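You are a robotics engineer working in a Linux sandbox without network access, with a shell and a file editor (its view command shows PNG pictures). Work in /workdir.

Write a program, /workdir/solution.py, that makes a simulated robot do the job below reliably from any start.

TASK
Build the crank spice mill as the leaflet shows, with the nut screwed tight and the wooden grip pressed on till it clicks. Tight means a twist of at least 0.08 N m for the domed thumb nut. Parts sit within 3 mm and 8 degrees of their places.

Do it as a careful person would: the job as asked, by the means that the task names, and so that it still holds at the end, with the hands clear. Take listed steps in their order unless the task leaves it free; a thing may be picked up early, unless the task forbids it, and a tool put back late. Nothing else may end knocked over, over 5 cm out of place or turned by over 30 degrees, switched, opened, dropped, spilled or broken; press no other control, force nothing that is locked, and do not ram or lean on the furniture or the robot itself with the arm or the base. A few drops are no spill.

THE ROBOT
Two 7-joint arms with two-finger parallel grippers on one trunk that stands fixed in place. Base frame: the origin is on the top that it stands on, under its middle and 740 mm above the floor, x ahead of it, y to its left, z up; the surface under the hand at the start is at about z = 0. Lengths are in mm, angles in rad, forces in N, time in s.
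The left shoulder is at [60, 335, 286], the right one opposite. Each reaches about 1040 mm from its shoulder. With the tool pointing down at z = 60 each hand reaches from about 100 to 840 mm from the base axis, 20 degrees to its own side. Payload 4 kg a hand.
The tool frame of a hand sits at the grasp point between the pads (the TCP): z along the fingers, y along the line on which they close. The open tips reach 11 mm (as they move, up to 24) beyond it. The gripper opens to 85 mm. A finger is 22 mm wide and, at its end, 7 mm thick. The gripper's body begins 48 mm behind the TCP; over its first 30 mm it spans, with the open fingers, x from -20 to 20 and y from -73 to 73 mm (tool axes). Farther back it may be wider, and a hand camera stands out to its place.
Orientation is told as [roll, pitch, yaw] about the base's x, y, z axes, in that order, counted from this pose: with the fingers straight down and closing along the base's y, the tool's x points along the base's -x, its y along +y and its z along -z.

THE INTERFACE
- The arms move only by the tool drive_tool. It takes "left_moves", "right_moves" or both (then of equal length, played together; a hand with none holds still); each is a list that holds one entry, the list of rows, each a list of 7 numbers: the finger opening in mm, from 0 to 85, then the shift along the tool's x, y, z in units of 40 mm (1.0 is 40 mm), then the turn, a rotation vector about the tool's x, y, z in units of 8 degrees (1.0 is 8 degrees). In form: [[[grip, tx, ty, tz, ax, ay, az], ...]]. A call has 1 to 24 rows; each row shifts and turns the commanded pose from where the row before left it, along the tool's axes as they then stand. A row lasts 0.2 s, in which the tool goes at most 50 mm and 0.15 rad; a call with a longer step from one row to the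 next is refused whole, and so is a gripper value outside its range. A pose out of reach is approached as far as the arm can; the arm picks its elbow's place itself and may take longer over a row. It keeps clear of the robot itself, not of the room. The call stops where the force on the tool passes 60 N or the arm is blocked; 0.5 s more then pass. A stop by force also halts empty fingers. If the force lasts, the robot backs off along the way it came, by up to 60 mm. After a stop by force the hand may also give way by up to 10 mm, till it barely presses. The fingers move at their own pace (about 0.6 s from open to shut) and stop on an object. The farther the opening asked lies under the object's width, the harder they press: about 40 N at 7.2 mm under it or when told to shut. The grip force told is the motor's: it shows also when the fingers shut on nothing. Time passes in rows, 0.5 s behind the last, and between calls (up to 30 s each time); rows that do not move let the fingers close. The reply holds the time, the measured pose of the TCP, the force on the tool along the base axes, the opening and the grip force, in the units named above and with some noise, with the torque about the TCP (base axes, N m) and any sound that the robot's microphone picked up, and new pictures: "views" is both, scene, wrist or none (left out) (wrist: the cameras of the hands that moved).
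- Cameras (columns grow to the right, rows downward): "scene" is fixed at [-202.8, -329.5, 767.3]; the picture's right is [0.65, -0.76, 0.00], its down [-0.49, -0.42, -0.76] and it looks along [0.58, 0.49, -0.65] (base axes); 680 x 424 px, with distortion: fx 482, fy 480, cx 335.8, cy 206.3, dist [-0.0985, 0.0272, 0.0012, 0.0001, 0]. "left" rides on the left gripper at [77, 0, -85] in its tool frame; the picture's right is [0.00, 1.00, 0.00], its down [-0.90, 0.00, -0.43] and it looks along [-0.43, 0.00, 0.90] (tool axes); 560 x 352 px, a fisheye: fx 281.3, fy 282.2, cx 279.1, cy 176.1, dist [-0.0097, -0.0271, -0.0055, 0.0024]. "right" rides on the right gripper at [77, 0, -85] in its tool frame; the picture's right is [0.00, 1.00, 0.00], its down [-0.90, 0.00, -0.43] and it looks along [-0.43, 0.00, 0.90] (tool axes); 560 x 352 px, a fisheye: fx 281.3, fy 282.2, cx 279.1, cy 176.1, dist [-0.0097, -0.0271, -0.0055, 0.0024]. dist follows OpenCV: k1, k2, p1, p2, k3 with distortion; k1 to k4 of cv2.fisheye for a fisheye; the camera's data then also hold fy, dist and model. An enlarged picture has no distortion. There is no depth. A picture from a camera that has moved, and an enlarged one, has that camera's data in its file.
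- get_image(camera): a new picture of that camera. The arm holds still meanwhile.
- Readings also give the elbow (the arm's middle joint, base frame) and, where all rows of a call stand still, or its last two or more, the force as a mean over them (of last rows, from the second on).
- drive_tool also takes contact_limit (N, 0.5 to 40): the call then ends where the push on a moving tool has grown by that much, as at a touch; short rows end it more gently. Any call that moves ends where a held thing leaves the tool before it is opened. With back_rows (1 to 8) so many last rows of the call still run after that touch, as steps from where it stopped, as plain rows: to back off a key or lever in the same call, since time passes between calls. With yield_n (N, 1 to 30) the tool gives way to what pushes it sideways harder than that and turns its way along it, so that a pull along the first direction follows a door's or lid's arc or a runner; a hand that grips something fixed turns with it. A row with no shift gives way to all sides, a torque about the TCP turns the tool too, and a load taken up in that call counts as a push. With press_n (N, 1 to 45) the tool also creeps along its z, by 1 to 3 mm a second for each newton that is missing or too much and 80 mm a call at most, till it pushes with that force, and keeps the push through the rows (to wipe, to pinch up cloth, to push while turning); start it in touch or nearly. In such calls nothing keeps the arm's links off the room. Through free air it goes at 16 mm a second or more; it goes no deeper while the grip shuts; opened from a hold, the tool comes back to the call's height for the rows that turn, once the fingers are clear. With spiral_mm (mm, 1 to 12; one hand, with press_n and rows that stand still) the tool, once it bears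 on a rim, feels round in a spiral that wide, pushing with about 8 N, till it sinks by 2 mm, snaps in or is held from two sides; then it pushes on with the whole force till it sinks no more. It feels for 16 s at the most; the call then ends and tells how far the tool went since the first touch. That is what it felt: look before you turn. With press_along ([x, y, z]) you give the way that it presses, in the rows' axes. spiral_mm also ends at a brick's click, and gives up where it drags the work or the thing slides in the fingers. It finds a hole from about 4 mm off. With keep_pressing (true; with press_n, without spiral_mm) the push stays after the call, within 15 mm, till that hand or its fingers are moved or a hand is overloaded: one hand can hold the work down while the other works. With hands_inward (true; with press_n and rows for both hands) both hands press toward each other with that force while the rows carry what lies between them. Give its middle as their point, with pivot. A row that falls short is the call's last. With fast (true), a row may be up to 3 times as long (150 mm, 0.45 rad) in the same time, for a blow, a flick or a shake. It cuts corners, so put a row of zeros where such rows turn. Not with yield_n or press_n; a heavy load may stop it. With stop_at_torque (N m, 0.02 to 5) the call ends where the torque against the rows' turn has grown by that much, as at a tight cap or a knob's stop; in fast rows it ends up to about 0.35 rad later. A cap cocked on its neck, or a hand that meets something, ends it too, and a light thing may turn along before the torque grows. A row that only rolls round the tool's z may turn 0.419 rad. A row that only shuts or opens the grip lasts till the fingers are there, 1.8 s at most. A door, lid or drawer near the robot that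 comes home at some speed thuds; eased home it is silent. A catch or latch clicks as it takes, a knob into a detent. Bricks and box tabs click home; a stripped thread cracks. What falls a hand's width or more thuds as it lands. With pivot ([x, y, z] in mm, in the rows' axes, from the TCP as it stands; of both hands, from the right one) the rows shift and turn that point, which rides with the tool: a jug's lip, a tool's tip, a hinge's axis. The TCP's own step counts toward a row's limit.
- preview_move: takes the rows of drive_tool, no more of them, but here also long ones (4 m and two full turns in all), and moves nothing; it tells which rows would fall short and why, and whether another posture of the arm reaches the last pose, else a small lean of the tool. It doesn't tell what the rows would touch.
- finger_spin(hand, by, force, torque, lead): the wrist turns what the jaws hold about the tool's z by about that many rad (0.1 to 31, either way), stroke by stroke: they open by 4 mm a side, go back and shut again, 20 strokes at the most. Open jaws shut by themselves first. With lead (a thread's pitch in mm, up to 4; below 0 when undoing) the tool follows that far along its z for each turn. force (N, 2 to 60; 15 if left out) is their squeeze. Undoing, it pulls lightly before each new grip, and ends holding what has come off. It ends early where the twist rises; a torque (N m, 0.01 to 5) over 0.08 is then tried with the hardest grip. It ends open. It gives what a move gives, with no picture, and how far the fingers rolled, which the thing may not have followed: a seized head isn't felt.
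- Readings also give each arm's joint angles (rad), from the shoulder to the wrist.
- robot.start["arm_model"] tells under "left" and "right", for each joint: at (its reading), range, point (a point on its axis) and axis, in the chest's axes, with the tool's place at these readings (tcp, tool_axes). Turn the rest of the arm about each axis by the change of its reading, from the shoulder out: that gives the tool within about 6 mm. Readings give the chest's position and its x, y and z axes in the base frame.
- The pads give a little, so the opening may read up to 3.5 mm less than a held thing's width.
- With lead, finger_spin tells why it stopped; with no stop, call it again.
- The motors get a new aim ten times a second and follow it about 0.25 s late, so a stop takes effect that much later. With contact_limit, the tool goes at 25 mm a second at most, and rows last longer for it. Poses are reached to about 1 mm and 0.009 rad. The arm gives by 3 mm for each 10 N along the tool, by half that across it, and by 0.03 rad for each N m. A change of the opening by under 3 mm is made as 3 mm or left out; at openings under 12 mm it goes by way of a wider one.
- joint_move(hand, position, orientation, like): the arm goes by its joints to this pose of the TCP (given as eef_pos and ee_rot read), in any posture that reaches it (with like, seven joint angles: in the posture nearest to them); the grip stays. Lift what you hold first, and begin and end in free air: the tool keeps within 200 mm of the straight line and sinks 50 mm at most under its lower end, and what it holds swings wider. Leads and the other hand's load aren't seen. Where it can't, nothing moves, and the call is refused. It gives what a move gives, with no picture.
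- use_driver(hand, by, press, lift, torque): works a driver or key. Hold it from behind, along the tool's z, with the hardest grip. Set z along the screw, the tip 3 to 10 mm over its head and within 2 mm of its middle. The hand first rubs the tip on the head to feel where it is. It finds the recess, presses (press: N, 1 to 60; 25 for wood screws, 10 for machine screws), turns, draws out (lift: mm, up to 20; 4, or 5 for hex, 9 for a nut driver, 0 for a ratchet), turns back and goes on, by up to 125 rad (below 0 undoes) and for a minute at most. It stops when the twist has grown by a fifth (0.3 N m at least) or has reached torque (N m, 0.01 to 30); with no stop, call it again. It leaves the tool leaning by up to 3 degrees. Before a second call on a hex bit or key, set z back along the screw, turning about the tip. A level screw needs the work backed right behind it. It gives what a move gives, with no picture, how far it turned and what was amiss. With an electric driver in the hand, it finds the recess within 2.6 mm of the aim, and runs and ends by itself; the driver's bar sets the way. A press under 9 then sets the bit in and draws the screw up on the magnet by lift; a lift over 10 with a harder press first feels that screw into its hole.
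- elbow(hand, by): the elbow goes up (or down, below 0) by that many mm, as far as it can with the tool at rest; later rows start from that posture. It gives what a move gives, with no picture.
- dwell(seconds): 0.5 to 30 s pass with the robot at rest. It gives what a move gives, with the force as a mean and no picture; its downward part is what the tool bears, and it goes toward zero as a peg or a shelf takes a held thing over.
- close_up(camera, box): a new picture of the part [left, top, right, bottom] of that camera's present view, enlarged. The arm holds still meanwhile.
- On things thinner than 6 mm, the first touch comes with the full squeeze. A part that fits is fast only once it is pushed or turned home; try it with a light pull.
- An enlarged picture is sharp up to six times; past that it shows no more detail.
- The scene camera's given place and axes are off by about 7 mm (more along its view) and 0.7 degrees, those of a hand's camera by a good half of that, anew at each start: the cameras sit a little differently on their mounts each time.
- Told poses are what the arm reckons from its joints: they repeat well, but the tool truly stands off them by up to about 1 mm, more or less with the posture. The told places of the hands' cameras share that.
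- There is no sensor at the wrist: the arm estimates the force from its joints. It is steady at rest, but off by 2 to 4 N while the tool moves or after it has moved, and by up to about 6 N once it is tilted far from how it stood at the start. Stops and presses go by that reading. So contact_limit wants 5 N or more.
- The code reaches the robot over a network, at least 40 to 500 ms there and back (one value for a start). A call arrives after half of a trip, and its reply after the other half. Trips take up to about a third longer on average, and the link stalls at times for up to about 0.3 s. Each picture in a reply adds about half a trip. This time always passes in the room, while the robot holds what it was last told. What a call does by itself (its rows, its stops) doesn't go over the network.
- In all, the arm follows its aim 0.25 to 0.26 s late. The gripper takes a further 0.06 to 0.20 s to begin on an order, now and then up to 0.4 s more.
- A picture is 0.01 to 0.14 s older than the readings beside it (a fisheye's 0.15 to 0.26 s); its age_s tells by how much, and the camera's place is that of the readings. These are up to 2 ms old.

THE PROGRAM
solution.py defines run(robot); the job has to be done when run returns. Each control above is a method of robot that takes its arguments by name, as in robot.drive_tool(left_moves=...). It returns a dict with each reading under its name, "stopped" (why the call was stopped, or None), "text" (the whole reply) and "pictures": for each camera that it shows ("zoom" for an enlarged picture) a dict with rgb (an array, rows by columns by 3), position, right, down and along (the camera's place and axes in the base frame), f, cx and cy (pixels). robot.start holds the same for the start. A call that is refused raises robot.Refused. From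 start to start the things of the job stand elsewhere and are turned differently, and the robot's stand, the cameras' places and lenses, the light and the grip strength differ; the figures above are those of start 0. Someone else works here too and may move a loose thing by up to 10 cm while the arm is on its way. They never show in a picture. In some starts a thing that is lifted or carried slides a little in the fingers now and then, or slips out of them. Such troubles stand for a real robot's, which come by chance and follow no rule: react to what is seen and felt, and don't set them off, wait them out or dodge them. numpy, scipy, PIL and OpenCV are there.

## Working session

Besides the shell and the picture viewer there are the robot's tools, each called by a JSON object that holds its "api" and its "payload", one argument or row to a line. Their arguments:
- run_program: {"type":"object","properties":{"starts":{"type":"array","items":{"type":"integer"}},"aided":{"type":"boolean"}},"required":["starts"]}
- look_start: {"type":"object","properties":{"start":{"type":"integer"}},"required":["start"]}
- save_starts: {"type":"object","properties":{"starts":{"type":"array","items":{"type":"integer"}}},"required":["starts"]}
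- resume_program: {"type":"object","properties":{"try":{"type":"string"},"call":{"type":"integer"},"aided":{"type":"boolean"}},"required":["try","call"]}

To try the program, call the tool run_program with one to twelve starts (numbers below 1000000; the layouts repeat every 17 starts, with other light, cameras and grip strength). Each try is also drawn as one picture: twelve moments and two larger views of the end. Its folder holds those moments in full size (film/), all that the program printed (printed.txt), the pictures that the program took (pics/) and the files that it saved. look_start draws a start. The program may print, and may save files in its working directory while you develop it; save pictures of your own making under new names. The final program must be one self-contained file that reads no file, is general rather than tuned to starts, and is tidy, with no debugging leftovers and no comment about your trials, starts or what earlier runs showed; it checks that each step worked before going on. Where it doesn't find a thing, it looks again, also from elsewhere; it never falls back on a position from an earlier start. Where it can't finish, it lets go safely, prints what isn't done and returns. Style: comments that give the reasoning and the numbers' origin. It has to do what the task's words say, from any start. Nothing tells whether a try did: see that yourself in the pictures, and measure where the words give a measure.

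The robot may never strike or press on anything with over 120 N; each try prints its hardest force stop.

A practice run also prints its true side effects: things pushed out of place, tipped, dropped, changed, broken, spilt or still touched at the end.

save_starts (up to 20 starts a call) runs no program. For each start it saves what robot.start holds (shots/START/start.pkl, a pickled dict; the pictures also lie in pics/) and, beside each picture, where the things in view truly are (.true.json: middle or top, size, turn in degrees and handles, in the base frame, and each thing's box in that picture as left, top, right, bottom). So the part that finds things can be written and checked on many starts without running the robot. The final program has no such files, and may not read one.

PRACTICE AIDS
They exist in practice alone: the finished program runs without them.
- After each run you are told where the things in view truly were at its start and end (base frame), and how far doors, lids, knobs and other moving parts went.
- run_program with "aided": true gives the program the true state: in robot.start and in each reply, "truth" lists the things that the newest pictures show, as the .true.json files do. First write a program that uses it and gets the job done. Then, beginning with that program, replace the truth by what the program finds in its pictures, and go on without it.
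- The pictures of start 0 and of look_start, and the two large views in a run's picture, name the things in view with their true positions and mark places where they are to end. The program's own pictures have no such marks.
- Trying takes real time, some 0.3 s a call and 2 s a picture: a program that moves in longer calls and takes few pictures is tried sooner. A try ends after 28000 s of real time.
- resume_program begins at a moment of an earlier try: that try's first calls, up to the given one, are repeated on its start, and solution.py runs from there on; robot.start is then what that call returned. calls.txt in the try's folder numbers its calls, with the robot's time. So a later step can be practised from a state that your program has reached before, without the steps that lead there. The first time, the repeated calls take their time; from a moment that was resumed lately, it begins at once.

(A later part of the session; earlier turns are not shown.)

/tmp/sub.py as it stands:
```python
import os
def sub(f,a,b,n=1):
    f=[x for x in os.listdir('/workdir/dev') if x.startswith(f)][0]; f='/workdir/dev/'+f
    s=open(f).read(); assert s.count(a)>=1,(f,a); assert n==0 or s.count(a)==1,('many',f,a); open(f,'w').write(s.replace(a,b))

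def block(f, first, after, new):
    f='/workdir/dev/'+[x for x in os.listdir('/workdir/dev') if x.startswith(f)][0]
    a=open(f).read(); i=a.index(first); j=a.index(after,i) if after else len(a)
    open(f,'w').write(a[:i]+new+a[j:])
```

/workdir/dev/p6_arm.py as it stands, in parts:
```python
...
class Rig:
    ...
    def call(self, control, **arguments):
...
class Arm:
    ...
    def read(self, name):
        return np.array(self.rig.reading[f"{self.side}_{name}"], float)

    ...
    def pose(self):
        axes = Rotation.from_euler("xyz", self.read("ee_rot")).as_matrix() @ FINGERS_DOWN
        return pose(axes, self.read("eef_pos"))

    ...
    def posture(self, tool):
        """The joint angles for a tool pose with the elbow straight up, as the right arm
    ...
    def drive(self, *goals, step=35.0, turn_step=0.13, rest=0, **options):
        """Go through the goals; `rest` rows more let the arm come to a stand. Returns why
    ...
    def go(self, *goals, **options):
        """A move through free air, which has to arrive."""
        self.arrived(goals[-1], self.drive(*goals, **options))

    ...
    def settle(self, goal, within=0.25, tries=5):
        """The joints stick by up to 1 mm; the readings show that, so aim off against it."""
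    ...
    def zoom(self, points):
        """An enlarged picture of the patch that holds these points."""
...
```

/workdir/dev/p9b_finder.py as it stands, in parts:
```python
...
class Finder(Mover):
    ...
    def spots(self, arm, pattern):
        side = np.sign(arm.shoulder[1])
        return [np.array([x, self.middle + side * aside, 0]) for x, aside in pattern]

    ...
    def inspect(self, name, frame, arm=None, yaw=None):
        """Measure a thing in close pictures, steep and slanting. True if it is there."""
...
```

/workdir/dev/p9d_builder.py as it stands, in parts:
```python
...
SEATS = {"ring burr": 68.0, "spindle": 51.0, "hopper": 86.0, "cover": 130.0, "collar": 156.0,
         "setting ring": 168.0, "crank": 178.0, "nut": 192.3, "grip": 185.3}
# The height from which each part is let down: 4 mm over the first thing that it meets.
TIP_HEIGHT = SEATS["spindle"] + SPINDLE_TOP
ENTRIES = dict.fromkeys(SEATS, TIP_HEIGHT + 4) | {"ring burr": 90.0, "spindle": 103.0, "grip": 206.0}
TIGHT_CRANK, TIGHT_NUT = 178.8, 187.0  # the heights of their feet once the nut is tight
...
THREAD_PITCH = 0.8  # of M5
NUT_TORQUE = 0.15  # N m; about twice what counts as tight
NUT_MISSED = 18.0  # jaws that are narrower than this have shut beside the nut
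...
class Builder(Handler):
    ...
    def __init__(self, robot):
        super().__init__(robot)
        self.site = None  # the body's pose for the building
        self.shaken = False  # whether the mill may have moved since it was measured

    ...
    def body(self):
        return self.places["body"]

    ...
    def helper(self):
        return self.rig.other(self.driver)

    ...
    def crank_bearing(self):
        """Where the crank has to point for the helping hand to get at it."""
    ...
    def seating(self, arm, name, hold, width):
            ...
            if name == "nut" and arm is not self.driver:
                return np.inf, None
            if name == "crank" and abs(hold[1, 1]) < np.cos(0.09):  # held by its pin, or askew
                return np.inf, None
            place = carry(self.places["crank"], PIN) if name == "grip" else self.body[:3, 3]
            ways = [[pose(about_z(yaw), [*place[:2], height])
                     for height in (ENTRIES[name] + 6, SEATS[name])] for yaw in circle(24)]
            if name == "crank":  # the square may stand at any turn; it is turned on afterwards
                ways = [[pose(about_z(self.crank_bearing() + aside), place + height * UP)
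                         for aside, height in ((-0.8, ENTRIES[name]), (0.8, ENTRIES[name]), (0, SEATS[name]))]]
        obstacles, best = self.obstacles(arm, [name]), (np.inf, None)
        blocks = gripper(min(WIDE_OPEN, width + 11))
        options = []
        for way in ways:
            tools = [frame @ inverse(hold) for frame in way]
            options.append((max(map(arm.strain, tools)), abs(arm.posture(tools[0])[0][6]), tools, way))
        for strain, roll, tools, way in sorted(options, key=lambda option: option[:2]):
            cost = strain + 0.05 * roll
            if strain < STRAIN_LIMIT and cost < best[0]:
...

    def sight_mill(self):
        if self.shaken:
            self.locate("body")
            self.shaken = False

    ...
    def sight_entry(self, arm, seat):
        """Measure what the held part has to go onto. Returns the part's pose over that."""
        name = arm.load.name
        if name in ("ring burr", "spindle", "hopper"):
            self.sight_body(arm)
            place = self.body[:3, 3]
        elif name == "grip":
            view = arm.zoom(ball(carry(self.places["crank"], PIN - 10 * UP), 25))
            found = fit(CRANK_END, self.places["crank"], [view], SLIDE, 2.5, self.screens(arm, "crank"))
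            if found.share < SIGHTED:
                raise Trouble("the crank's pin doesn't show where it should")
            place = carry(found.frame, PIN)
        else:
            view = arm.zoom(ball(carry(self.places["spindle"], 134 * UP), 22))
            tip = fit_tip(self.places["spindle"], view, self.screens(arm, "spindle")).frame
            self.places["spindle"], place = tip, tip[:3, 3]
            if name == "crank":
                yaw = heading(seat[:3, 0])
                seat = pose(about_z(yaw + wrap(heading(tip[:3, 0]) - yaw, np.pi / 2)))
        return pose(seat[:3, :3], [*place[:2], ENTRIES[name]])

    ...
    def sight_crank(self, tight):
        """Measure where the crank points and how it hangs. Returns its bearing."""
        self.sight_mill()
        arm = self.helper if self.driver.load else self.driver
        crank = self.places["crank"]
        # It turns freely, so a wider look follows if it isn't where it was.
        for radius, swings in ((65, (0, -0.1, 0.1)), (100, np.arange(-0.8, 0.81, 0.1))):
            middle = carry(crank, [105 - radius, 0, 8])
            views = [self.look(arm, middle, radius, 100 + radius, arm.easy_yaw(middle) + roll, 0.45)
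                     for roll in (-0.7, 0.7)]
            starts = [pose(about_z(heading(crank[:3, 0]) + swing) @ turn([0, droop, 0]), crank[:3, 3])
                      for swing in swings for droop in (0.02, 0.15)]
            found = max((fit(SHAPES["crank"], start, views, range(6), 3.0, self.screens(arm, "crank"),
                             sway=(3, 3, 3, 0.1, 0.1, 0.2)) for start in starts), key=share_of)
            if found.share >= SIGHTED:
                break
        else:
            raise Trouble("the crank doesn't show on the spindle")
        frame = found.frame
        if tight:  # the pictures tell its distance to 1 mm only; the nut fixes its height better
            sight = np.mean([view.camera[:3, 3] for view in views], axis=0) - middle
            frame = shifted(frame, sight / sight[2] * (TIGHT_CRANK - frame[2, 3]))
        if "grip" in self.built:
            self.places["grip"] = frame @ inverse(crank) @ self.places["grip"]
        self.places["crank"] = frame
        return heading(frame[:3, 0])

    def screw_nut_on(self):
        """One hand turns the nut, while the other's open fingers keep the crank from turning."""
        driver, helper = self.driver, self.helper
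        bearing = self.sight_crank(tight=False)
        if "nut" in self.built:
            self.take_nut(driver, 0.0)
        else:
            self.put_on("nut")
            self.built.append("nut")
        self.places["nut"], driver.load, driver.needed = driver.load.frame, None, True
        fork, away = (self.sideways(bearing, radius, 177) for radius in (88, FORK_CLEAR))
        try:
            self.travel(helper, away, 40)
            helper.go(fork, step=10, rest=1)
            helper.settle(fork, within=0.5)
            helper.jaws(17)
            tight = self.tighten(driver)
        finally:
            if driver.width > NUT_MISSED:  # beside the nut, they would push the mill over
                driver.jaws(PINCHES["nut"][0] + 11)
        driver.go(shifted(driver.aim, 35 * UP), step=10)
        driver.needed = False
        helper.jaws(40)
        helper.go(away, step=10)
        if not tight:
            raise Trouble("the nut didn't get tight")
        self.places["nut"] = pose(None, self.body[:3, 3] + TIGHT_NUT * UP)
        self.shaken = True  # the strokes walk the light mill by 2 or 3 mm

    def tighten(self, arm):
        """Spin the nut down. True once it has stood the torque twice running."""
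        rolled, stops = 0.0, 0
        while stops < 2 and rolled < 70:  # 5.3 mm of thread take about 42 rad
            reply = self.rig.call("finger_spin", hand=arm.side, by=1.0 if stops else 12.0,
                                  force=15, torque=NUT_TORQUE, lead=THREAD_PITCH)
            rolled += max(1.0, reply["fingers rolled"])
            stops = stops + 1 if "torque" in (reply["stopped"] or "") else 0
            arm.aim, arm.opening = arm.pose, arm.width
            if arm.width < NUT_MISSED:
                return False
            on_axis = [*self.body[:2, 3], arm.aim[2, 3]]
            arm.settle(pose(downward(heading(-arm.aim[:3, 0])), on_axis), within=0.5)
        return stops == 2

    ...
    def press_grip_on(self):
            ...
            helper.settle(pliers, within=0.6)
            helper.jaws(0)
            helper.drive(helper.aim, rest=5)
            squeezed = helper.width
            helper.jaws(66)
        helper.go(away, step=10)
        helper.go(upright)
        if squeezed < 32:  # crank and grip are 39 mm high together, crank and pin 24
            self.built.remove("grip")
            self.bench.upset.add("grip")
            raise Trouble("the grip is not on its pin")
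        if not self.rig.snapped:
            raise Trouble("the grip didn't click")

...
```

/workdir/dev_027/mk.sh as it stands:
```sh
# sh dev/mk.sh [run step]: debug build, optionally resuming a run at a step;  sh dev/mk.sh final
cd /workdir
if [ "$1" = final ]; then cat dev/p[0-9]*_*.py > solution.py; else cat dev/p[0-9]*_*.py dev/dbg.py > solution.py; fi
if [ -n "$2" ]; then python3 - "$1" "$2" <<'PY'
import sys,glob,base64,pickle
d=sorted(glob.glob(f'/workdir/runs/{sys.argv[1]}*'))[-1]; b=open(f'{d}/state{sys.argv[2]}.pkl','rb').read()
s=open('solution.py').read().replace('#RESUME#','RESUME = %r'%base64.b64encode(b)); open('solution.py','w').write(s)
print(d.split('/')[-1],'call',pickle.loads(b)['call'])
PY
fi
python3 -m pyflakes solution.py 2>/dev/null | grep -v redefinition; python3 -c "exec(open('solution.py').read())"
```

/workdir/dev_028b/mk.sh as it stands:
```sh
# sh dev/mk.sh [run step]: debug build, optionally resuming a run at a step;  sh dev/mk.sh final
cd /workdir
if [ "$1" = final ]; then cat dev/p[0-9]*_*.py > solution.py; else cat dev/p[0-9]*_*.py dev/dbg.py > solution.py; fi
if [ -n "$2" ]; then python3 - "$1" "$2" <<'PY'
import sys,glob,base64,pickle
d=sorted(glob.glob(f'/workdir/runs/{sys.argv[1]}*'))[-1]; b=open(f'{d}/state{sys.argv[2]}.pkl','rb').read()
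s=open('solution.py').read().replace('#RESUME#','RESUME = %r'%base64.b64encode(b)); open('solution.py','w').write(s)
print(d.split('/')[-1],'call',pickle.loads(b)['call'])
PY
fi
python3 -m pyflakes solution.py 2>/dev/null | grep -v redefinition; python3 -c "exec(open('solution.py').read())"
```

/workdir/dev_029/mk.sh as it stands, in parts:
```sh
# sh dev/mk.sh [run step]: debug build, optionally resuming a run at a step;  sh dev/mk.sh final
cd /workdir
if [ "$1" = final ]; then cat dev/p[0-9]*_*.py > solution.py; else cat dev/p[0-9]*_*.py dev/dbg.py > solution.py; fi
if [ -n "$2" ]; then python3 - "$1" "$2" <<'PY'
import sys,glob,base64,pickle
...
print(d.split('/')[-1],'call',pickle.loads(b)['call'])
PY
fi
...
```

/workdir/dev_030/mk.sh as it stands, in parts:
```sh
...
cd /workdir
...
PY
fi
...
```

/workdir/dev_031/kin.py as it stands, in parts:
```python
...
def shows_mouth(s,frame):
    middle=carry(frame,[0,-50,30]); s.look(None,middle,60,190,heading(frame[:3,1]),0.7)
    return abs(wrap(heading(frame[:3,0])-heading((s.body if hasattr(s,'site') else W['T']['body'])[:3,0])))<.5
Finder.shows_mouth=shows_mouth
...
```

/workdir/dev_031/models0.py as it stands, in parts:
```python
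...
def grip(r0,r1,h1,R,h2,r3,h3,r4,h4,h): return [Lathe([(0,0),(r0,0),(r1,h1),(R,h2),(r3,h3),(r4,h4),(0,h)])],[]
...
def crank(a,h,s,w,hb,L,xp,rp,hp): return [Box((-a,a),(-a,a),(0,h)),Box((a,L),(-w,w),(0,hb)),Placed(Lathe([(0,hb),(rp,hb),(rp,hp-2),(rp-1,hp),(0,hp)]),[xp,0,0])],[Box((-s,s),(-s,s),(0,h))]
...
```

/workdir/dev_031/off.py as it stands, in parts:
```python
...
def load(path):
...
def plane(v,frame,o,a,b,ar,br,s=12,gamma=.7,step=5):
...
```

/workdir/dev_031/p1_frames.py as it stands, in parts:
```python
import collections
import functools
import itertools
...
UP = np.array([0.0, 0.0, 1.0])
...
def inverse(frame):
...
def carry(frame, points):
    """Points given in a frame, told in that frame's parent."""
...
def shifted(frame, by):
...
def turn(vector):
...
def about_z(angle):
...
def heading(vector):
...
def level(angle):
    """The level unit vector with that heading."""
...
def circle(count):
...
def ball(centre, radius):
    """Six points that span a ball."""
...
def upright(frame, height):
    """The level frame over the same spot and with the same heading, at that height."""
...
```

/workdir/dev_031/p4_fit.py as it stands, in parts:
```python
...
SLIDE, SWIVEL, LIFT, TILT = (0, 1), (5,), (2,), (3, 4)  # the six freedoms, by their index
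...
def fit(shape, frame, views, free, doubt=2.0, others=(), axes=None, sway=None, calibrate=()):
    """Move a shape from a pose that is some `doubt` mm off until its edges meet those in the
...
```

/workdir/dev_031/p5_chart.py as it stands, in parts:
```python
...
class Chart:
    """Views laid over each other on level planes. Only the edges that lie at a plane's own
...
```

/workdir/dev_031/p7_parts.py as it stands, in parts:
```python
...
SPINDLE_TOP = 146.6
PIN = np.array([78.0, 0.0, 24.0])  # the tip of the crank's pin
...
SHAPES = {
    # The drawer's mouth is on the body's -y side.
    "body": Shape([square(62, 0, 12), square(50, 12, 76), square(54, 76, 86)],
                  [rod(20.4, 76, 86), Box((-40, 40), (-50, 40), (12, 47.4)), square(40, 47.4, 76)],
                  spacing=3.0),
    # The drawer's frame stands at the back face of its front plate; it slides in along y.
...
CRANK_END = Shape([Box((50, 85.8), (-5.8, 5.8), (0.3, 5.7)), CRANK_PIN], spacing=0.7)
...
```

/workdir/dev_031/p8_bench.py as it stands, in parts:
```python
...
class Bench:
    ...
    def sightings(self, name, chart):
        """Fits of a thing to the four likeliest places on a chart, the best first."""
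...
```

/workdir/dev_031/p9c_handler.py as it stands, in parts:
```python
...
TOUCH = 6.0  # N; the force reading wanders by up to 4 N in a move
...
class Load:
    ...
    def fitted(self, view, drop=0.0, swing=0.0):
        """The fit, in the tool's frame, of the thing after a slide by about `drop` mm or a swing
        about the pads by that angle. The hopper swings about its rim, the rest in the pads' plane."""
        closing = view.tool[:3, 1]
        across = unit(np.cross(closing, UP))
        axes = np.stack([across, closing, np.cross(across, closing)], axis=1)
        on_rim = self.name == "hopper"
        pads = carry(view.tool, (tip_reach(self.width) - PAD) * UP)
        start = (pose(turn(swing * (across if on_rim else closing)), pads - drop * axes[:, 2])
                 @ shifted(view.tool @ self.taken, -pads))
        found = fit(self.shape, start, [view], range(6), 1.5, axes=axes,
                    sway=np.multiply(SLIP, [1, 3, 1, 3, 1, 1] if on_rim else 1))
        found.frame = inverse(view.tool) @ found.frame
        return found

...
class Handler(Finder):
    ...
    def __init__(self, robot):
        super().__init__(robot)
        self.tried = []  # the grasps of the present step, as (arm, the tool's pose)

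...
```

```bash
cd /workdir; cat > /tmp/e2.py <<'E'
exec(open('/tmp/sub.py').read())
sub('p9d', '''        self.site = None  # the body's pose for the building
''', '')
sub('p9c', '''        self.tried = []''', '''        self.site = None  # the body's pose for the building
        self.tried = []''')
sub('p9d', '''        bearing = self.sight_crank(tight=False)
        if "nut" in self.built:
''', '''        bearing = self.sight_crank(tight=False)
        if "nut" in self.built and not self.inspect("nut", self.places["nut"], driver):
            self.note_fall("nut")
        if "nut" in self.built:
''')
sub('p9d', '''            self.built.remove("grip")
            self.bench.upset.add("grip")
''', '''            self.note_fall("grip")
''')
sub('p9d', '''    def sight_mill(self):
''', '''    def note_fall(self, name):
        self.built.remove(name)
        self.bench.upset.add(name)

    def sight_mill(self):
''')
block('p9d', '''        rolled, stops = 0.0, 0
''', '''            on_axis =''', '''        start, rolled, stops = self.places["nut"][2, 3], 0.0, 0
        while stops < 2 and rolled < 70:  # 5.3 mm of thread take about 42 rad
            reply = self.rig.call("finger_spin", hand=arm.side, by=1.0 if stops else 12.0,
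                                  force=15, torque=NUT_TORQUE, lead=THREAD_PITCH)
            rolled += max(1.0, reply["fingers rolled"])
            stops = stops + 1 if "torque" in (reply["stopped"] or "") else 0
            height = max(TIGHT_NUT, start - THREAD_PITCH * rolled / (2 * np.pi))
            self.places["nut"] = pose(None, self.body[:3, 3] + height * UP)
            arm.aim, arm.opening = arm.pose, arm.width
            if arm.width < NUT_MISSED:
                return False
''')
sub('p9d', '''        self.places["nut"] = pose(None, self.body[:3, 3] + TIGHT_NUT * UP)
        self.shaken''', '''        self.places["nut"][2, 3] = TIGHT_NUT
        self.shaken''')
E
python3 /tmp/e2.py; sed -i "s/hasattr(s,'site')/s.site is not None/" dev/kin.py; sh dev/mk.sh final; awk 'length>100{print FILENAME":"FNR": "$0}' dev/p[0-9]*_*.py; cat dev/p2_view.py dev/p4_fit.py
```

```text
dev/p3_shape.py:202:     links = np.linspace((half, half + 32, tip - 42), (0, 63 + 0.1 * opening, -70 - 0.3 * opening), 5)
dev/p6_arm.py:95:                    (abs(joints[6]) - 2.1) / 0.7, (0.2 - joints[1]) / 0.2, (abs(joints[0]) - 1.7) / 0.5,
dev/p7_parts.py:23:     bars = [Box((-width / 2, width / 2), (side * 150, side * 147), (rim - 1.5, rim)) for side in (-1, 1)]
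dev/p7_parts.py:61:     "nut": Shape([Lathe([(0, 0), (11.6, 0), (11.6, 11.5), (11.1, 12.5), (9, 17.3), (5, 20), (0, 20)])],
dev/p7_parts.py:63:     "grip": Shape([Lathe([(0, 0), (8.8, 0), (13, 8.4), (14, 19.4), (13.1, 26.4), (8, 32), (0, 33)])],
dev/p9b_finder.py:89:             for sighting in self.bench.sightings("body", Chart([view], (100, -450), (620, 550)))[:1]:
dev/p9b_finder.py:159:             spots = [near * [1, 1, 0], *sorted(spots, key=lambda spot: np.hypot(*(spot - near)[:2]))]
dev/p9c_handler.py:38:                 for yaw in circle(16) for outward in (level(yaw + np.pi / 2), level(yaw - np.pi / 2))]
dev/p9c_handler.py:99:         about the pads by that angle. The hopper swings about its rim, the rest in the pads' plane."""
dev/p9c_handler.py:305:         for stance, (cost, spot) in itertools.product(stances, sorted(zip(costs, spots), key=cost_of)):
dev/p9d_builder.py:12: ENTRIES = dict.fromkeys(SEATS, TIP_HEIGHT + 4) | {"ring burr": 90.0, "spindle": 103.0, "grip": 206.0}
dev/p9d_builder.py:107:         for arm, spin in itertools.product(self.rig.arms, (short, short - np.sign(short) * 2 * np.pi)):
dev/p9d_builder.py:123:             arm.go(*(frame @ inverse(arm.load.hold) for frame in way[1:]), step=8, turn_step=0.08, rest=2)
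dev/p9d_builder.py:175:                          for aside, height in ((-0.8, ENTRIES[name]), (0.8, ENTRIES[name]), (0, SEATS[name]))]]
dev/p9d_builder.py:181:             options.append((max(map(arm.strain, tools)), abs(arm.posture(tools[0])[0][6]), tools, way))
dev/p9d_builder.py:323:             found = fit(CRANK_END, self.places["crank"], [view], SLIDE, 2.5, self.screens(arm, "crank"))
dev/p9d_builder.py:363:         arm.go(shifted(entry, 6 * UP) @ inverse(load.hold), entry @ inverse(load.hold), step=15, rest=1)
dev/p9d_builder.py:411:             starts = [pose(about_z(heading(crank[:3, 0]) + swing) @ turn([0, droop, 0]), crank[:3, 3])
dev/p9d_builder.py:413:             found = max((fit(SHAPES["crank"], start, views, range(6), 3.0, self.screens(arm, "crank"),
dev/p9d_builder.py:493:         middle = self.places["grip"][2, 3] + (33 - 7) / 2  # from the crank's underside to the grip's top
dev/p9d_builder.py:501:         met = helper.drive(helper.aim @ inverse(away) @ pliers, step=5, contact_limit=TOUCH + 2, rest=1)
# ======================================================================================
# Pictures
# ======================================================================================

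def told_camera(picture):
    axes = np.stack([picture["right"], picture["down"], picture["along"]], axis=1)
    return pose(Rotation.from_matrix(axes).as_matrix(), picture["position"])


class View:
    """A picture with its lens and its place. A hand camera's place is reckoned from the
    tool's pose and the arm's mount, so that a later calibration improves old views too."""

    def __init__(self, picture, arm=None):
        self.rgb = np.ascontiguousarray(picture["rgb"])
        self.focal = np.array([picture["f"], picture.get("fy", picture["f"])], float)
        self.centre = np.array([picture["cx"], picture["cy"]], float)
        self.lens = picture.get("model")
        self.dist = picture.get("dist")
        self.size = np.array(self.rgb.shape[1::-1])
        self.told = told_camera(picture)
        self.arm = arm
        self.tool = arm.pose if arm else None
        self.opening = arm.width if arm else None

    @property
    def camera(self):
        return self.tool @ self.arm.mount if self.arm else self.told

    def project(self, points):
        """Pixels of points of the base frame."""
        return self.pixels(carry(inverse(self.camera), points))

    def pixels(self, points):
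        """Pixels of points of the camera's frame, by OpenCV's lens models."""
        across, depth = points[..., :2], points[..., 2:]
        if self.lens == "fisheye":
            radius = np.linalg.norm(across, axis=-1, keepdims=True) + 1e-9
            angle = np.minimum(np.arctan2(radius, depth), 1.5)
            flat = across / radius * angle * np.polyval([*self.dist[::-1], 1], angle ** 2)
        else:
            flat = across / np.maximum(depth, 1e-3)
            if self.lens:
                k1, k2, p1, p2, k3 = self.dist
                x, y = flat[..., :1], flat[..., 1:]
                r2 = x * x + y * y
                skew = np.concatenate([2 * p1 * x * y + p2 * (r2 + 2 * x * x),
                                       2 * p2 * x * y + p1 * (r2 + 2 * y * y)], axis=-1)
                flat = flat * np.polyval([k3, k2, k1, 1], r2) + skew
        return flat * self.focal + self.centre

    def rays(self, pixels):
        """Unit rays in the camera's frame, for a fisheye or an enlarged picture."""
        flat = (np.asarray(pixels, float) - self.centre) / self.focal
        if self.lens != "fisheye":
            return unit(np.concatenate([flat, np.ones_like(flat[..., :1])], axis=-1))
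        radius = angle = np.linalg.norm(flat, axis=-1, keepdims=True) + 1e-9
        for _ in range(10):
            angle = radius / np.polyval([*self.dist[::-1], 1], angle ** 2)
        return np.concatenate([flat / radius * np.sin(angle), np.cos(angle)], axis=-1)

    def shows(self, pixels, margin=2):
        inside = np.all((pixels >= margin) & (pixels <= self.size - 1 - margin), axis=-1)
        if self.lens == "fisheye":  # its corners are black beyond about 1 rad off the axis
            inside &= np.linalg.norm((pixels - self.centre) / self.focal, axis=-1) < 0.97
        return inside


def sample(image, pixels):
    """An image's values at an array of pixel places with two leading axes."""
    pixels = pixels.astype(np.float32)
    return cv2.remap(image, pixels[..., 0], pixels[..., 1], cv2.INTER_LINEAR,
                     borderMode=cv2.BORDER_REPLICATE)


# ======================================================================================
# Fitting a shape to the edges in pictures
# ======================================================================================

SLIDE, SWIVEL, LIFT, TILT = (0, 1), (5,), (2,), (3, 4)  # the six freedoms, by their index
VIEW_SLACK = 0.35  # mm by which single views may disagree, as the told poses are a little off
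COMPASS = np.arange(12) * np.pi / 12
MOUNT_SWAY = (5, 5, 5, 0.01, 0.01, 0.01)  # a hand camera's told place is off by 4 mm, 0.4 degrees


def tones(view):
    """The picture on a scale on which edges are about as strong in shade as in light."""
    if not hasattr(view, "tones"):
        view.tones = np.log(view.rgb.astype(np.float32) + 25)
    return view.tones


def visible_edges(shape, frame, view, others=()):
    """Points and directions (base frame) of the shape's edges that the view shows."""
    eye = view.camera[:3, 3]
    edges = shape.edges(carry(inverse(frame), eye))
    points, directions = carry(frame, edges[:, :3]), edges[:, 3:] @ frame[:3, :3].T
    keep = view.shows(view.project(points), 4)
    keep &= np.linalg.norm(np.cross(directions, unit(points - eye)), axis=1) > 0.2
    if view.arm:
        local = carry(inverse(view.tool), points)
        for block in gripper(view.opening)[3:]:
            keep &= ~block.crossed(local, view.arm.mount[:3, 3])
    for other, place in others:
        into = inverse(place)
        keep &= ~other.hides(carry(into, points), carry(into, eye))
    return points[keep], directions[keep]


class Edges:
    """The steps in brightness or colour that a view shows across a set of model edges."""

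    def __init__(self, view, points, directions, span):
        self.view, self.points = view, points
        pixels = view.project(points)
        along = unit(view.project(points + 0.2 * directions) - pixels)
        across = along[:, ::-1] * [1, -1]
        # How many pixels an edge moves across itself for a mm along each base axis.
        self.rate = np.stack([np.sum((view.project(points + axis) - pixels) * across, axis=1)
                              for axis in np.eye(3) * 0.1], axis=1) / 0.1
        self.scale = np.linalg.norm(self.rate, axis=1) + 1e-6
        self.rate /= self.scale[:, None]
        self.across = across
        reach = int(np.clip(span * np.median(self.scale), 4, 70)) + 3
        steps = np.arange(-reach, reach + 1)
        lines = pixels[:, None] + steps[None, :, None] * across[:, None]
        profile = sum(sample(tones(view), lines + side * along[:, None]) for side in (-2, 0, 2)) / 3
        slope = cv2.sepFilter2D(profile, -1, np.array([-1, -2, 0, 2, 1]) / 8, np.ones(1))
        strength = np.sqrt(np.mean(slope ** 2, axis=2)) * view.shows(lines)
        before, middle, after = strength[:, 1:-3], strength[:, 2:-2], strength[:, 3:-1]
        peak = (middle > before) & (middle >= after)
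        fine = 0.5 * (before - after) / np.minimum(before - 2 * middle + after, -1e-9)
        self.offsets = (steps[2:-2] + np.where(peak, fine, 0)) / self.scale[:, None]
        # Grain and wood figure stay near 0.005 a pixel; real edges reach 0.03 and more.
        self.weights = peak * middle ** 2 / (middle ** 2 + 0.016 ** 2)

    def rates(self, pivot, axes):
        """How far each edge moves across itself for a shift along, and a turn about, the axes."""
        return np.hstack([self.rate @ axes, np.cross(self.points - pivot, self.rate) @ axes])

    def match(self, moved, width):
        """For edges moved across by so many mm: the gap to the likeliest step, and its weight."""
        width = np.maximum(width, 0.7 / self.scale)[:, None]
        gaps = self.offsets - moved[:, None]
        likely = self.weights * np.exp(-0.5 * (gaps / width) ** 2)
        best = np.arange(len(gaps)), likely.argmax(axis=1)
        return gaps[best], likely[best]

    def share(self, weights):
        """The share of the edges that is borne out, in the direction where that is least:
        the long lines of a rim or of the wood's figure don't pass for a whole thing."""
        facing = (self.across @ [np.cos(COMPASS), np.sin(COMPASS)]) ** 2 + 0.02
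        return np.min(weights @ facing / (facing.sum(axis=0) + 2))  # a few points prove little


class Fit:
    """A shape's fitted pose, with the share of its edges that each view bears out."""

    def __init__(self, frame, shares, counts):
        self.frame, self.shares = frame, np.array(shares)
        self.count = int(np.sum(counts))
        self.share = float(np.average(shares, weights=np.add(counts, 1e-6))) if shares else 0.0


def share_of(found):
    return found.share


def fit(shape, frame, views, free, doubt=2.0, others=(), axes=None, sway=None, calibrate=()):
    """Move a shape from a pose that is some `doubt` mm off until its edges meet those in the
    views. `free` lists the freedoms, along and about `axes` (the base's if left out); `sway`
    tells how far each may be expected to go (mm or rad). The camera mounts of the arms in
    `calibrate` are fitted as well."""
    axes = np.eye(3) if axes is None else axes
    free = list(free)
    sway = np.array([20, 20, 20, 0.5, 0.5, 1.0] if sway is None else sway, float)[free]
    # The unknowns: the freedoms, six for each mount, and a small shift of each view.
    mounts = {arm: len(free) + 6 * k + np.arange(6) for k, arm in enumerate(calibrate)}
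    kept = len(free) + 6 * len(mounts)
    stiffness = np.concatenate([sway, np.tile(MOUNT_SWAY, len(mounts)),
                                np.full(3 * len(views), VIEW_SLACK)]) ** -2.0
    total = np.zeros(len(stiffness))
    widths = [max(doubt * 0.55 ** k, shape.grain) for k in range(9)
              if doubt * 0.55 ** (k - 1) > shape.grain] + [shape.grain]
    shares, counts = [], []
    for width in widths:
        pivot = carry(frame, shape.middle)
        sets = []
        for k, view in enumerate(views):
            points, directions = visible_edges(shape, frame, view, others)
            if len(points) < 6:
                continue
            edges = Edges(view, points, directions, 3.5 * width + 1)
            effect = np.zeros((len(points), len(stiffness)))
            effect[:, :len(free)] = edges.rates(pivot, axes)[:, free]
            if view.arm in mounts:
                effect[:, mounts[view.arm]] = -edges.rates(view.camera[:3, 3], view.camera[:3, :3])
            effect[:, kept + 3 * k:kept + 3 * k + 3] = edges.rate * (len(views) > 1)
            sets.append((edges, effect))
        taken = total * (np.arange(len(total)) < kept)  # what frame and mounts already hold
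        for _ in range(6):
            normal, pull = np.diag(stiffness), -stiffness * total
            shares, counts = [], []
            for edges, effect in sets:
                gaps, weights = edges.match(effect @ (total - taken), width)
                shares.append(edges.share(weights))
                counts.append(len(weights))
                # Neighbouring points share their errors: about four count as one.
                weights = weights / (4 * np.maximum(width, 0.7 / edges.scale) ** 2)
                normal = normal + effect.T @ (effect * weights[:, None])
                pull = pull + effect.T @ (gaps * weights)
            total = total + np.linalg.solve(normal, pull)
        change, step = total - taken, np.zeros(6)
        step[free] = change[:len(free)]
        frame = pose(turn(axes @ step[3:]), pivot + axes @ step[:3]) @ shifted(frame, -pivot)
        for arm, columns in mounts.items():
            arm.mount = arm.mount @ pose(turn(change[columns[3:]]), change[columns[:3]])
    return Fit(frame, shares, counts)
```

```bash
cd /workdir; cat dev/p3_shape.py dev/p5_chart.py
```

```text
# ======================================================================================
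# Shapes: solids that tell which of their edges a camera can see
# ======================================================================================

SKIN = 0.25  # solids count as this much thinner, so that they don't hide their own edges


def line_edge(a, b, spacing):
    """Rows of (point, direction) along a straight edge, short of its corners."""
    a, b = np.array(a, float), np.array(b, float)
    count = max(2, int(np.linalg.norm(b - a) / spacing))
    points = a + np.outer((np.arange(count) + 0.5) / count, b - a)
    return np.hstack([points, np.tile(unit(b - a), (count, 1))])


def ring_edge(radius, height, count):
    angle = circle(count)
    cos, sin, zero = np.cos(angle), np.sin(angle), np.zeros(count)
    return np.stack([radius * cos, radius * sin, zero + height, -sin, cos, zero], axis=1)


class Box:
    """A block, given by its extent along x, y and z."""

    def __init__(self, x, y, z):
        self.low, self.high = np.sort(np.array([x, y, z], float), axis=1).T
        self.corners = np.array(list(itertools.product(*zip(self.low, self.high))))

    def holds(self, points, skin=SKIN):
        inside = np.abs(points - (self.low + self.high) / 2) < (self.high - self.low) / 2 - skin
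        return inside[..., 0] & inside[..., 1] & inside[..., 2]

    def distance(self, points):
        outside = np.maximum(self.low - points, points - self.high)
        return np.linalg.norm(np.maximum(outside, 0), axis=-1) + np.minimum(outside.max(-1), 0)

    def crossed(self, points, eye):
        """Whether the block lies between each point and the eye."""
        ends = (np.array([self.low, self.high])[:, None] - points) / (eye - points + 1e-9)
        enter, leave = ends.min(axis=0).max(axis=-1), ends.max(axis=0).min(axis=-1)
        return (enter < leave) & (leave > 0) & (enter < 1)

    def edges(self, _eye, spacing):
        found = []
        for axis in range(3):
            for picks in ((0, 0), (0, 1), (1, 0), (1, 1)):
                a = np.where(np.insert(picks, axis, 0), self.high, self.low)
                b = np.where(np.insert(picks, axis, 1), self.high, self.low)
                found.append(line_edge(a, b, spacing))
        return np.vstack(found)

    def surface(self, spacing):
        ticks = [np.linspace(a, b, int(np.ceil((b - a) / spacing)) + 1)
                 for a, b in zip(self.low, self.high)]
        points = np.stack(np.meshgrid(*ticks), axis=-1).reshape(-1, 3)
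        return points[~self.holds(points)]


class Lathe:
    """A turned solid: its section as (radius, height) corners, counter-clockwise."""

    GRID = 10  # cells to the mm in the table of what is inside

    def __init__(self, section):
        self.section = np.array(section, float)
        self.origin = np.array([-1.0, self.section[:, 1].min() - 1])
        cells = np.round((self.section - self.origin) * self.GRID).astype(np.int32)
        cells[self.section[:, 0] == 0, 0] = 0
        filled = cv2.fillPoly(np.zeros(cells.max(axis=0)[::-1] + self.GRID, np.uint8), [cells], 1)
        self.depth = (cv2.distanceTransform(filled, cv2.DIST_L2, 3)
                      - cv2.distanceTransform(1 - filled, cv2.DIST_L2, 3)) / self.GRID

    def holds(self, points, skin=SKIN):
        column = (np.hypot(points[..., 0], points[..., 1]) - self.origin[0]) * self.GRID
        row = (points[..., 2] - self.origin[1]) * self.GRID
        return self.depth[np.clip(row, 0, self.depth.shape[0] - 1).astype(int),
                          np.clip(column, 0, self.depth.shape[1] - 1).astype(int)] > skin

    def edges(self, eye, spacing):
        """Sharp corners, and the outline where the surface turns away from the eye."""
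        sides = np.roll(self.section, -1, axis=0) - self.section
        normals = unit(sides[:, ::-1] * [1, -1])
        found = []
        for k, (radius, height) in enumerate(self.section):
            if radius > 0:
                ring = ring_edge(radius, height, int(np.clip(2 * np.pi * radius / spacing, 16, 96)))
                if normals[k - 1] @ normals[k] > np.cos(0.55):  # too blunt to show by itself
                    sight = np.stack([ring[:, :2] @ eye[:2] / radius - radius,
                                      eye[2] - ring[:, 2]], axis=1)
                    ring = ring[(sight @ normals[k - 1]) * (sight @ normals[k]) < 0]
                found.append(ring)
            outward, upward = normals[k]
            if outward > 0.05 and np.linalg.norm(sides[k]) > 1.5:
                cosine = (radius - upward * (eye[2] - height) / outward) / np.hypot(*eye[:2] + 1e-9)
                for sign in (-1, 1) if abs(cosine) < 0.97 else ():
                    ray = level(heading(eye) + sign * np.arccos(cosine))
                    far = self.section[k] + sides[k]
                    found.append(line_edge(radius * ray + height * UP, far[0] * ray + far[1] * UP,
                                           spacing))
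        return np.vstack(found)

    def surface(self, spacing):
        rings = []
        for a, b in zip(self.section, np.roll(self.section, -1, axis=0)):
            for radius, height in np.linspace(a, b, int(np.linalg.norm(b - a) / spacing) + 2)[:-1]:
                rings.append(ring_edge(radius, height, int(2 * np.pi * radius / spacing) + 4))
        return np.vstack(rings)[:, :3]


class Placed:
    """A solid that is shifted or turned within its shape."""

    def __init__(self, solid, place, rotation=None):
        self.solid, self.frame = solid, pose(rotation, place)

    @property
    def corners(self):
        return carry(self.frame, self.solid.corners)

    def distance(self, points):
        return self.solid.distance(carry(inverse(self.frame), points))

    def holds(self, points, skin=SKIN):
        return self.solid.holds(carry(inverse(self.frame), points), skin)

    def edges(self, eye, spacing):
        found = self.solid.edges(carry(inverse(self.frame), eye), spacing)
        return np.hstack([carry(self.frame, found[:, :3]), found[:, 3:] @ self.frame[:3, :3].T])

    def surface(self, spacing):
        return carry(self.frame, self.solid.surface(spacing))


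class Shape:
    """Solids less hollows. `grain` is how far the real edges stray from these (mm)."""

    def __init__(self, solids, hollows=(), spacing=2.0, grain=0.15):
        self.solids, self.hollows = list(solids), list(hollows)
        self.spacing, self.grain = spacing, grain
        cloud = np.vstack([piece.surface(5.0) for piece in self.solids + self.hollows])
        self.cloud = cloud[self.holds(cloud, -SKIN) & ~self.holds(cloud)]
        self.low, self.high = self.cloud.min(axis=0), self.cloud.max(axis=0)
        self.box, self.middle = Box(*zip(self.low, self.high)), (self.low + self.high) / 2
        self.reach = np.linalg.norm(self.cloud - self.middle, axis=1).max()

    def holds(self, points, skin=SKIN):
        inside = np.any([piece.holds(points, skin) for piece in self.solids], axis=0)
        for piece in self.hollows:
            inside &= ~piece.holds(points, -skin)
        return inside

    def top(self):
        """Points on the faces that show from above, a little in from their edges."""
        ticks = [np.arange(a, b, step) for a, b, step in zip(self.low, self.high, (2, 2, 0.5))]
        grid = np.stack(np.meshgrid(*ticks), axis=-1)[:, :, ::-1]
        inside = self.holds(grid, 0.6)
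        return grid[(*np.indices(inside.shape[:2]), inside.argmax(axis=2))][inside.any(axis=2)]

    def surround(self, frame):
        """Points round the shape with this pose, with room for it to have slid down."""
        points = carry(frame, self.cloud[::len(self.cloud) // 200 + 1])
        return (points[:, None] + np.vstack([ball(0, 7.0), -20 * UP])).reshape(-1, 3)

    def hides(self, points, eye):
        """Whether the shape lies between each point and the eye (all in the shape's frame)."""
        sight = unit(eye - points)
        nearest = np.einsum("ij,ij->i", self.middle - points, sight)
        aside = np.linalg.norm(points + nearest[:, None] * sight - self.middle, axis=1)
        near = (aside < self.reach) & (nearest > -self.reach)
        steps = np.maximum(nearest[near] - self.reach, 0.5)[:, None] + np.linspace(
            0, 2 * self.reach, int(min(self.reach * 2.5, 90)))
        hidden = np.zeros(len(points), bool)
        hidden[near] = self.holds(points[near, None] + steps[..., None] * sight[near, None]).any(1)
        return hidden

    def edges(self, eye):
        """Rows of (point, direction) on the edges that show from the eye."""
        return self.edges_from(tuple(np.round(eye / 5) * 5 + 0.1))  # 5 mm change next to nothing

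    @functools.lru_cache(maxsize=400)
    def edges_from(self, eye):
        eye = np.array(eye)
        found = np.vstack([piece.edges(eye, self.spacing) for piece in self.solids + self.hollows])
        found = found[self.holds(found[:, :3], -SKIN) & ~self.holds(found[:, :3])]
        return found[~self.hides(found[:, :3], eye)]


def tip_reach(opening):
    """How far the fingertips stand beyond the TCP: they swing on links 57 mm long, from
    11 mm when open to 24 mm when nearly shut."""
    return np.sqrt(57.0 ** 2 - (opening / 2 - 6.5) ** 2) - 33.3


@functools.lru_cache(maxsize=200)
def gripper(opening):
    """The gripper as blocks in the tool's frame, measured in pictures from the other hand.
    First come the wrist, the block behind it and the camera, which its own camera can't see."""
    tip, half = tip_reach(opening), opening / 2
    blocks = [Box((-44, 44), (-44, 44), (-340, -98)), Box((-70, -35), (-19, 19), (-130, -83)),
              Box((35, 98), (-22, 22), (-130, -82)), Box((-20, 20), (-43, 43), (-100, -48))]
    links = np.linspace((half, half + 32, tip - 42), (0, 63 + 0.1 * opening, -70 - 0.3 * opening), 5)
    for side in (-1, 1):
        blocks += [Box((-11, 11), (side * half, side * (half + 7)), (tip - 38, tip)),
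                   Box((-8, 8), (side * half, side * (half + 14)), (tip - 45, tip - 6))]
        for lower, upper in zip(links, links[1:]):
            blocks.append(Box((-16, 16), (side * upper[0], side * max(lower[1], upper[1])),
                              (lower[2], upper[2])))
    return blocks
# ======================================================================================
# Searching the bench for a shape
# ======================================================================================

def blank_out(mask, view, points):
    """Set a view's mask to 0 on the patch that these points span."""
    cv2.fillConvexPoly(mask, cv2.convexHull(view.project(points).astype(np.int32)), 0)


def clear_pixels(view):
    """1 where a view shows the room, 0 outside its field and on its own gripper."""
    if not hasattr(view, "clear"):
        grid = np.stack(np.meshgrid(*map(np.arange, view.size)), axis=-1)
        view.clear = view.shows(grid, 4).astype(np.float32)
        for block in gripper(view.opening)[3:] if view.arm else ():
            blank_out(view.clear, view, carry(view.tool, block.surface(20.0)))
        view.clear = cv2.erode(view.clear, np.ones((9, 9)))
    return view.clear


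class Chart:
    """Views laid over each other on level planes. Only the edges that lie at a plane's own
    height fall together there, so matching a thing plane by plane also tests its height."""

    CELL = 1.5  # mm; about what a pixel spans from the height of the survey
    RISE = 4.0  # mm between planes
    TOP = 90.0  # higher edges lie too near the cameras to be in several views
    MESH = 8  # the lens model is worked out for every eighth cell, and interpolated

    def __init__(self, views, low, high, floor=0.0, screens=()):
        """Heights count from `floor`. What the screens (clouds of points) hide is left out."""
        self.views, self.low, self.floor = list(views), np.array(low, float), floor
        knots = [np.arange(a, b, self.CELL * self.MESH) + self.CELL * (self.MESH - 1) / 2
                 for a, b in zip(low, high)]
        x, y = np.meshgrid(*knots)
        self.mesh = np.stack([x, y, np.full(x.shape, floor)], axis=-1)
        self.planes, self.masks = {}, [clear_pixels(view).copy() for view in views]
        for (view, mask), cloud in itertools.product(zip(views, self.masks), screens):
            if cloud[:, 2].max() > floor + 5:
                blank_out(mask, view, cloud[cloud[:, 2] > floor + 5])

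    def plane(self, height):
        """The edges on a plane, as two channels: the cosine and sine of twice the heading
        of the step across them, which makes light-to-dark and dark-to-light the same."""
        if height not in self.planes:
            edges, weights = 0, 0
            for view, mask in zip(self.views, self.masks):
                sight = view.camera[:3, 3] - self.mesh - height * UP
                steep = unit(sight)[..., 2:] ** 4  # slanting views blur and hide more
                fine = cv2.resize(np.concatenate([view.project(self.mesh + height * UP), steep], -1)
                                  .astype(np.float32), None, fx=self.MESH, fy=self.MESH)
                weight = sample(mask, fine) * fine[..., 2]
                image = sample(tones(view), fine)
                dx, dy = (cv2.Sobel(image, -1, *order, scale=1 / 8) for order in ((1, 0), (0, 1)))
                mean = np.full((1, 3), 1 / 3)
                cos, sin = cv2.transform(dx * dx - dy * dy, mean), cv2.transform(2 * dx * dy, mean)
                gain = weight / (cv2.magnitude(cos, sin) + 0.025 ** 2)
                edges, weights = edges + cv2.merge([cos * gain, sin * gain]), weights + weight
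            self.planes[height] = edges / (weights[..., None] + 0.02)
        return self.planes[height]

    def guesses(self, shape, stances, period):
        """Likely poses of a shape as (score, frame), the best first. The stances tell how it
        may lie on the bench; it looks the same after a turn by `period` (0 if it is round)."""
        pool = int(np.clip(shape.reach / 22, 1, 3))  # large things are sought on coarser cells
        cell, margin = pool * self.CELL, int(shape.reach / (pool * self.CELL)) + 1

        @functools.cache
        def pooled(height):
            small = cv2.resize(self.plane(height), None, fx=1 / pool, fy=1 / pool,
                               interpolation=cv2.INTER_AREA)
            return [np.pad(channel, margin) for channel in cv2.split(small)]

        def scores(frame):
            edges = shape.edges(carry(inverse(frame), 600 * UP))
            points, directions = carry(frame, edges[:, :3]), edges[:, 3:] @ frame[:3, :3].T
            lying = np.flatnonzero((np.abs(directions[:, 2]) < 0.92) & (points[:, 2] < self.TOP))
            lying = lying[::len(lying) // 90 + 1]
            total = 0
            for point, direction in zip(points[lying], directions[lying]):
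                cos, sin = pooled(round(point[2] / self.RISE) * self.RISE)
                column, row = np.round(point[:2] / cell).astype(int) + margin
                window = np.s_[row:row + len(cos) - 2 * margin,
                               column:column + len(cos[0]) - 2 * margin]
                twice = 2 * heading(direction) + np.pi
                total += cv2.addWeighted(cos[window], np.cos(twice), sin[window], np.sin(twice), 0)
            return total / len(lying)

        tried = [pose(about_z(yaw)) @ shifted(stance, carry(stance, shape.middle) * [-1, -1, 0])
                 for stance in stances for yaw in np.arange(0, period or 0.01, 2.5 / margin)]
        best, which = -1, 0
        for k, score in enumerate(map(scores, tried)):
            best, which = np.maximum(score, best), np.where(score > best, k, which)
        peaks = np.argwhere((best >= cv2.dilate(best, np.ones((7, 7)))) & (best > 0.1))
        for row, column in sorted(peaks, key=lambda peak: -best[tuple(peak)])[:150]:
            place = self.low + np.array([column, row]) * cell + (cell - self.CELL) / 2
            yield best[row, column], shifted(tried[which[row, column]], [*place, self.floor])
```

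```bash
cd /workdir; cat > /tmp/e3.py <<'E'
exec(open('/tmp/sub.py').read())
sub('p1_', 'import collections\n', '''"""Build the crank spice mill with two arms.

Every thing on the bench is modelled as a few boxes and turned solids, and is found and measured
by fitting that model's edges to pictures from the hands' cameras. These are first calibrated on
the mill's body. The body is then turned so that its mouth faces the robot, and the parts go on
in the leaflet's order: drawer, ring burr, spindle, hopper, cover, collar, setting ring, crank,
nut and grip. Each part is measured before it is taken, again in the fingers, and against what it
goes onto. A step that shows trouble is tried again from a new look at the mill and the part.
"""

import collections
''')
sub('p3', '''    links = np.linspace((half, half + 32, tip - 42), (0, 63 + 0.1 * opening, -70 - 0.3 * opening), 5)
''', '''    # The links, as (inner y, outer y, z) from the finger back to the palm.
    links = np.linspace((half, half + 32, tip - 42),
                        (0, 63 + 0.1 * opening, -70 - 0.3 * opening), 5)
''')
sub('p4', 'SLIDE, SWIVEL, LIFT, TILT = (0, 1), (5,), (2,), (3, 4)  # the six freedoms, by their index',
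    'SLIDE, TILT, SWIVEL = (0, 1), (3, 4), (5,)  # freedoms by their index: three shifts, three turns')
sub('p6', '''(0.2 - joints[1]) / 0.2, (abs(joints[0]) - 1.7) / 0.5,
                   (210''', '''(0.2 - joints[1]) / 0.2,
                   (abs(joints[0]) - 1.7) / 0.5, (210''')
sub('p7', '''(rim - 1.5, rim)) for side in (-1, 1)]
    bars +=''', '''(rim - 1.5, rim))
            for side in (-1, 1)]
    bars +=''')
sub('p7', '''(9, 17.3), (5, 20), (0, 20)])],
                 spacing=1.0''', '''(9, 17.3), (5, 20),
                         (0, 20)])], spacing=1.0''')
sub('p7', '''(13.1, 26.4), (8, 32), (0, 33)])],
                  spacing=1.5''', '''(13.1, 26.4), (8, 32),
                          (0, 33)])], spacing=1.5''')
sub('p9b', '''            for sighting in self.bench.sightings("body", Chart([view], (100, -450), (620, 550)))[:1]:
''', '''            chart = Chart([view], (100, -450), (620, 550))  # all that both arms reach well
            for sighting in self.bench.sightings("body", chart)[:1]:
''')
sub('p9b', '''            spots = [near * [1, 1, 0], *sorted(spots, key=lambda spot: np.hypot(*(spot - near)[:2]))]
''', '''            spots.sort(key=lambda spot: np.hypot(*(spot - near)[:2]))
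            spots.insert(0, near * [1, 1, 0])
''')
sub('p9c', '''                for yaw in circle(16) for outward in (level(yaw + np.pi / 2), level(yaw - np.pi / 2))]
''', '''                for yaw in circle(16)
                for outward in (level(yaw + np.pi / 2), level(yaw - np.pi / 2))]
''')
sub('p9c', '''        """The fit, in the tool's frame, of the thing after a slide by about `drop` mm or a swing
        about the pads by that angle. The hopper swings about its rim, the rest in the pads' plane."""
''', '''        """The fit, in the tool's frame, of the thing after a slide by about `drop` mm or a swing
        by about that angle. The hopper swings about its rim, the rest in the pads' plane."""
''')
sub('p9c', '''        for stance, (cost, spot) in itertools.product(stances, sorted(zip(costs, spots), key=cost_of)):
''', '''        options = sorted(zip(costs, spots), key=cost_of)
        for stance, (cost, spot) in itertools.product(stances, options):
''')
sub('p9d', '''ENTRIES = dict.fromkeys(SEATS, TIP_HEIGHT + 4) | {"ring burr": 90.0, "spindle": 103.0, "grip": 206.0}
''', '''ENTRIES = (dict.fromkeys(SEATS, TIP_HEIGHT + 4)
           | {"ring burr": 90.0, "spindle": 103.0, "grip": 206.0})
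''')
sub('p9d', '''        for arm, spin in itertools.product(self.rig.arms, (short, short - np.sign(short) * 2 * np.pi)):
''', '''        spins = short, short - np.sign(short) * 2 * np.pi
        for arm, spin in itertools.product(self.rig.arms, spins):
''')
sub('p9d', '''            arm.go(*(frame @ inverse(arm.load.hold) for frame in way[1:]), step=8, turn_step=0.08, rest=2)
''', '''            arm.go(*(frame @ inverse(arm.load.hold) for frame in way[1:]),
                   step=8, turn_step=0.08, rest=2)
''')
sub('p9d', '''                ways = [[pose(about_z(self.crank_bearing() + aside), place + height * UP)
                         for aside, height in ((-0.8, ENTRIES[name]), (0.8, ENTRIES[name]), (0, SEATS[name]))]]
''', '''                stops = (-0.8, ENTRIES[name]), (0.8, ENTRIES[name]), (0, SEATS[name])
                ways = [[pose(about_z(self.crank_bearing() + aside), place + height * UP)
                         for aside, height in stops]]
''')
sub('p9d', '''            options.append((max(map(arm.strain, tools)), abs(arm.posture(tools[0])[0][6]), tools, way))
''', '''            roll = abs(arm.posture(tools[0])[0][6])
            options.append((max(map(arm.strain, tools)), roll, tools, way))
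''')
sub('p9d', '''            view = arm.zoom(ball(carry(self.places["crank"], PIN - 10 * UP), 25))
            found = fit(CRANK_END, self.places["crank"], [view], SLIDE, 2.5, self.screens(arm, "crank"))
''', '''            crank = self.places["crank"]
            view = arm.zoom(ball(carry(crank, PIN - 10 * UP), 25))
            found = fit(CRANK_END, crank, [view], SLIDE, 2.5, self.screens(arm, "crank"))
''')
sub('p9d', '''        arm.go(shifted(entry, 6 * UP) @ inverse(load.hold), entry @ inverse(load.hold), step=15, rest=1)
        arm.settle(entry @ inverse(load.hold))
''', '''        tool = entry @ inverse(load.hold)
        arm.go(shifted(tool, 6 * UP), tool, step=15, rest=1)
        arm.settle(tool)
''')
sub('p9d', '''            starts = [pose(about_z(heading(crank[:3, 0]) + swing) @ turn([0, droop, 0]), crank[:3, 3])
                      for swing in swings for droop in (0.02, 0.15)]
            found = max((fit(SHAPES["crank"], start, views, range(6), 3.0, self.screens(arm, "crank"),
''', '''            starts = [upright(crank, crank[2, 3]) @ pose(about_z(swing) @ turn([0, droop, 0]))
                      for swing in swings for droop in (0.02, 0.15)]
            screens = self.screens(arm, "crank")
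            found = max((fit(SHAPES["crank"], start, views, range(6), 3.0, screens,
''')
sub('p9d', '''        middle = self.places["grip"][2, 3] + (33 - 7) / 2  # from the crank's underside to the grip's top
''', '''        # The grip's top is 33 mm over its foot, and the crank's underside 7 mm under that.
        middle = self.places["grip"][2, 3] + (33 - 7) / 2
''')
sub('p9d', '''        met = helper.drive(helper.aim @ inverse(away) @ pliers, step=5, contact_limit=TOUCH + 2, rest=1)
''', '''        met = helper.drive(helper.aim @ inverse(away) @ pliers, step=5,
                           contact_limit=TOUCH + 2, rest=1)
''')
sub('p9d', '''TIP_HEIGHT = SEATS["spindle"] + SPINDLE_TOP
''', '')
sub('p9d', '''# The height from which each part is let down''', '''TIP_HEIGHT = SEATS["spindle"] + SPINDLE_TOP
# The height from which each part is let down''')
E
python3 /tmp/e3.py; grep -n "LIFT\|least_squares\|turn_onto" dev/p[0-9]*_*.py; sh dev/mk.sh final; awk 'length>100{print FILENAME":"FNR": "$0}' dev/p[0-9]*_*.py; which pyflakes pycodestyle flake8; python3 -m pyflakes --version
```

```text
dev/p1_frames.py:17:from scipy.optimize import least_squares
dev/p1_frames.py:92:def turn_onto(a, b):which: no pyflakes in (/usr/local/sbin:/usr/local/bin:/usr/sbin:/usr/bin:/sbin:/bin)
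which: no pycodestyle in (/usr/local/sbin:/usr/local/bin:/usr/sbin:/usr/bin:/sbin:/bin)
which: no flake8 in (/usr/local/sbin:/usr/local/bin:/usr/sbin:/usr/bin:/sbin:/bin)
python3.13: No module named pyflakes
```

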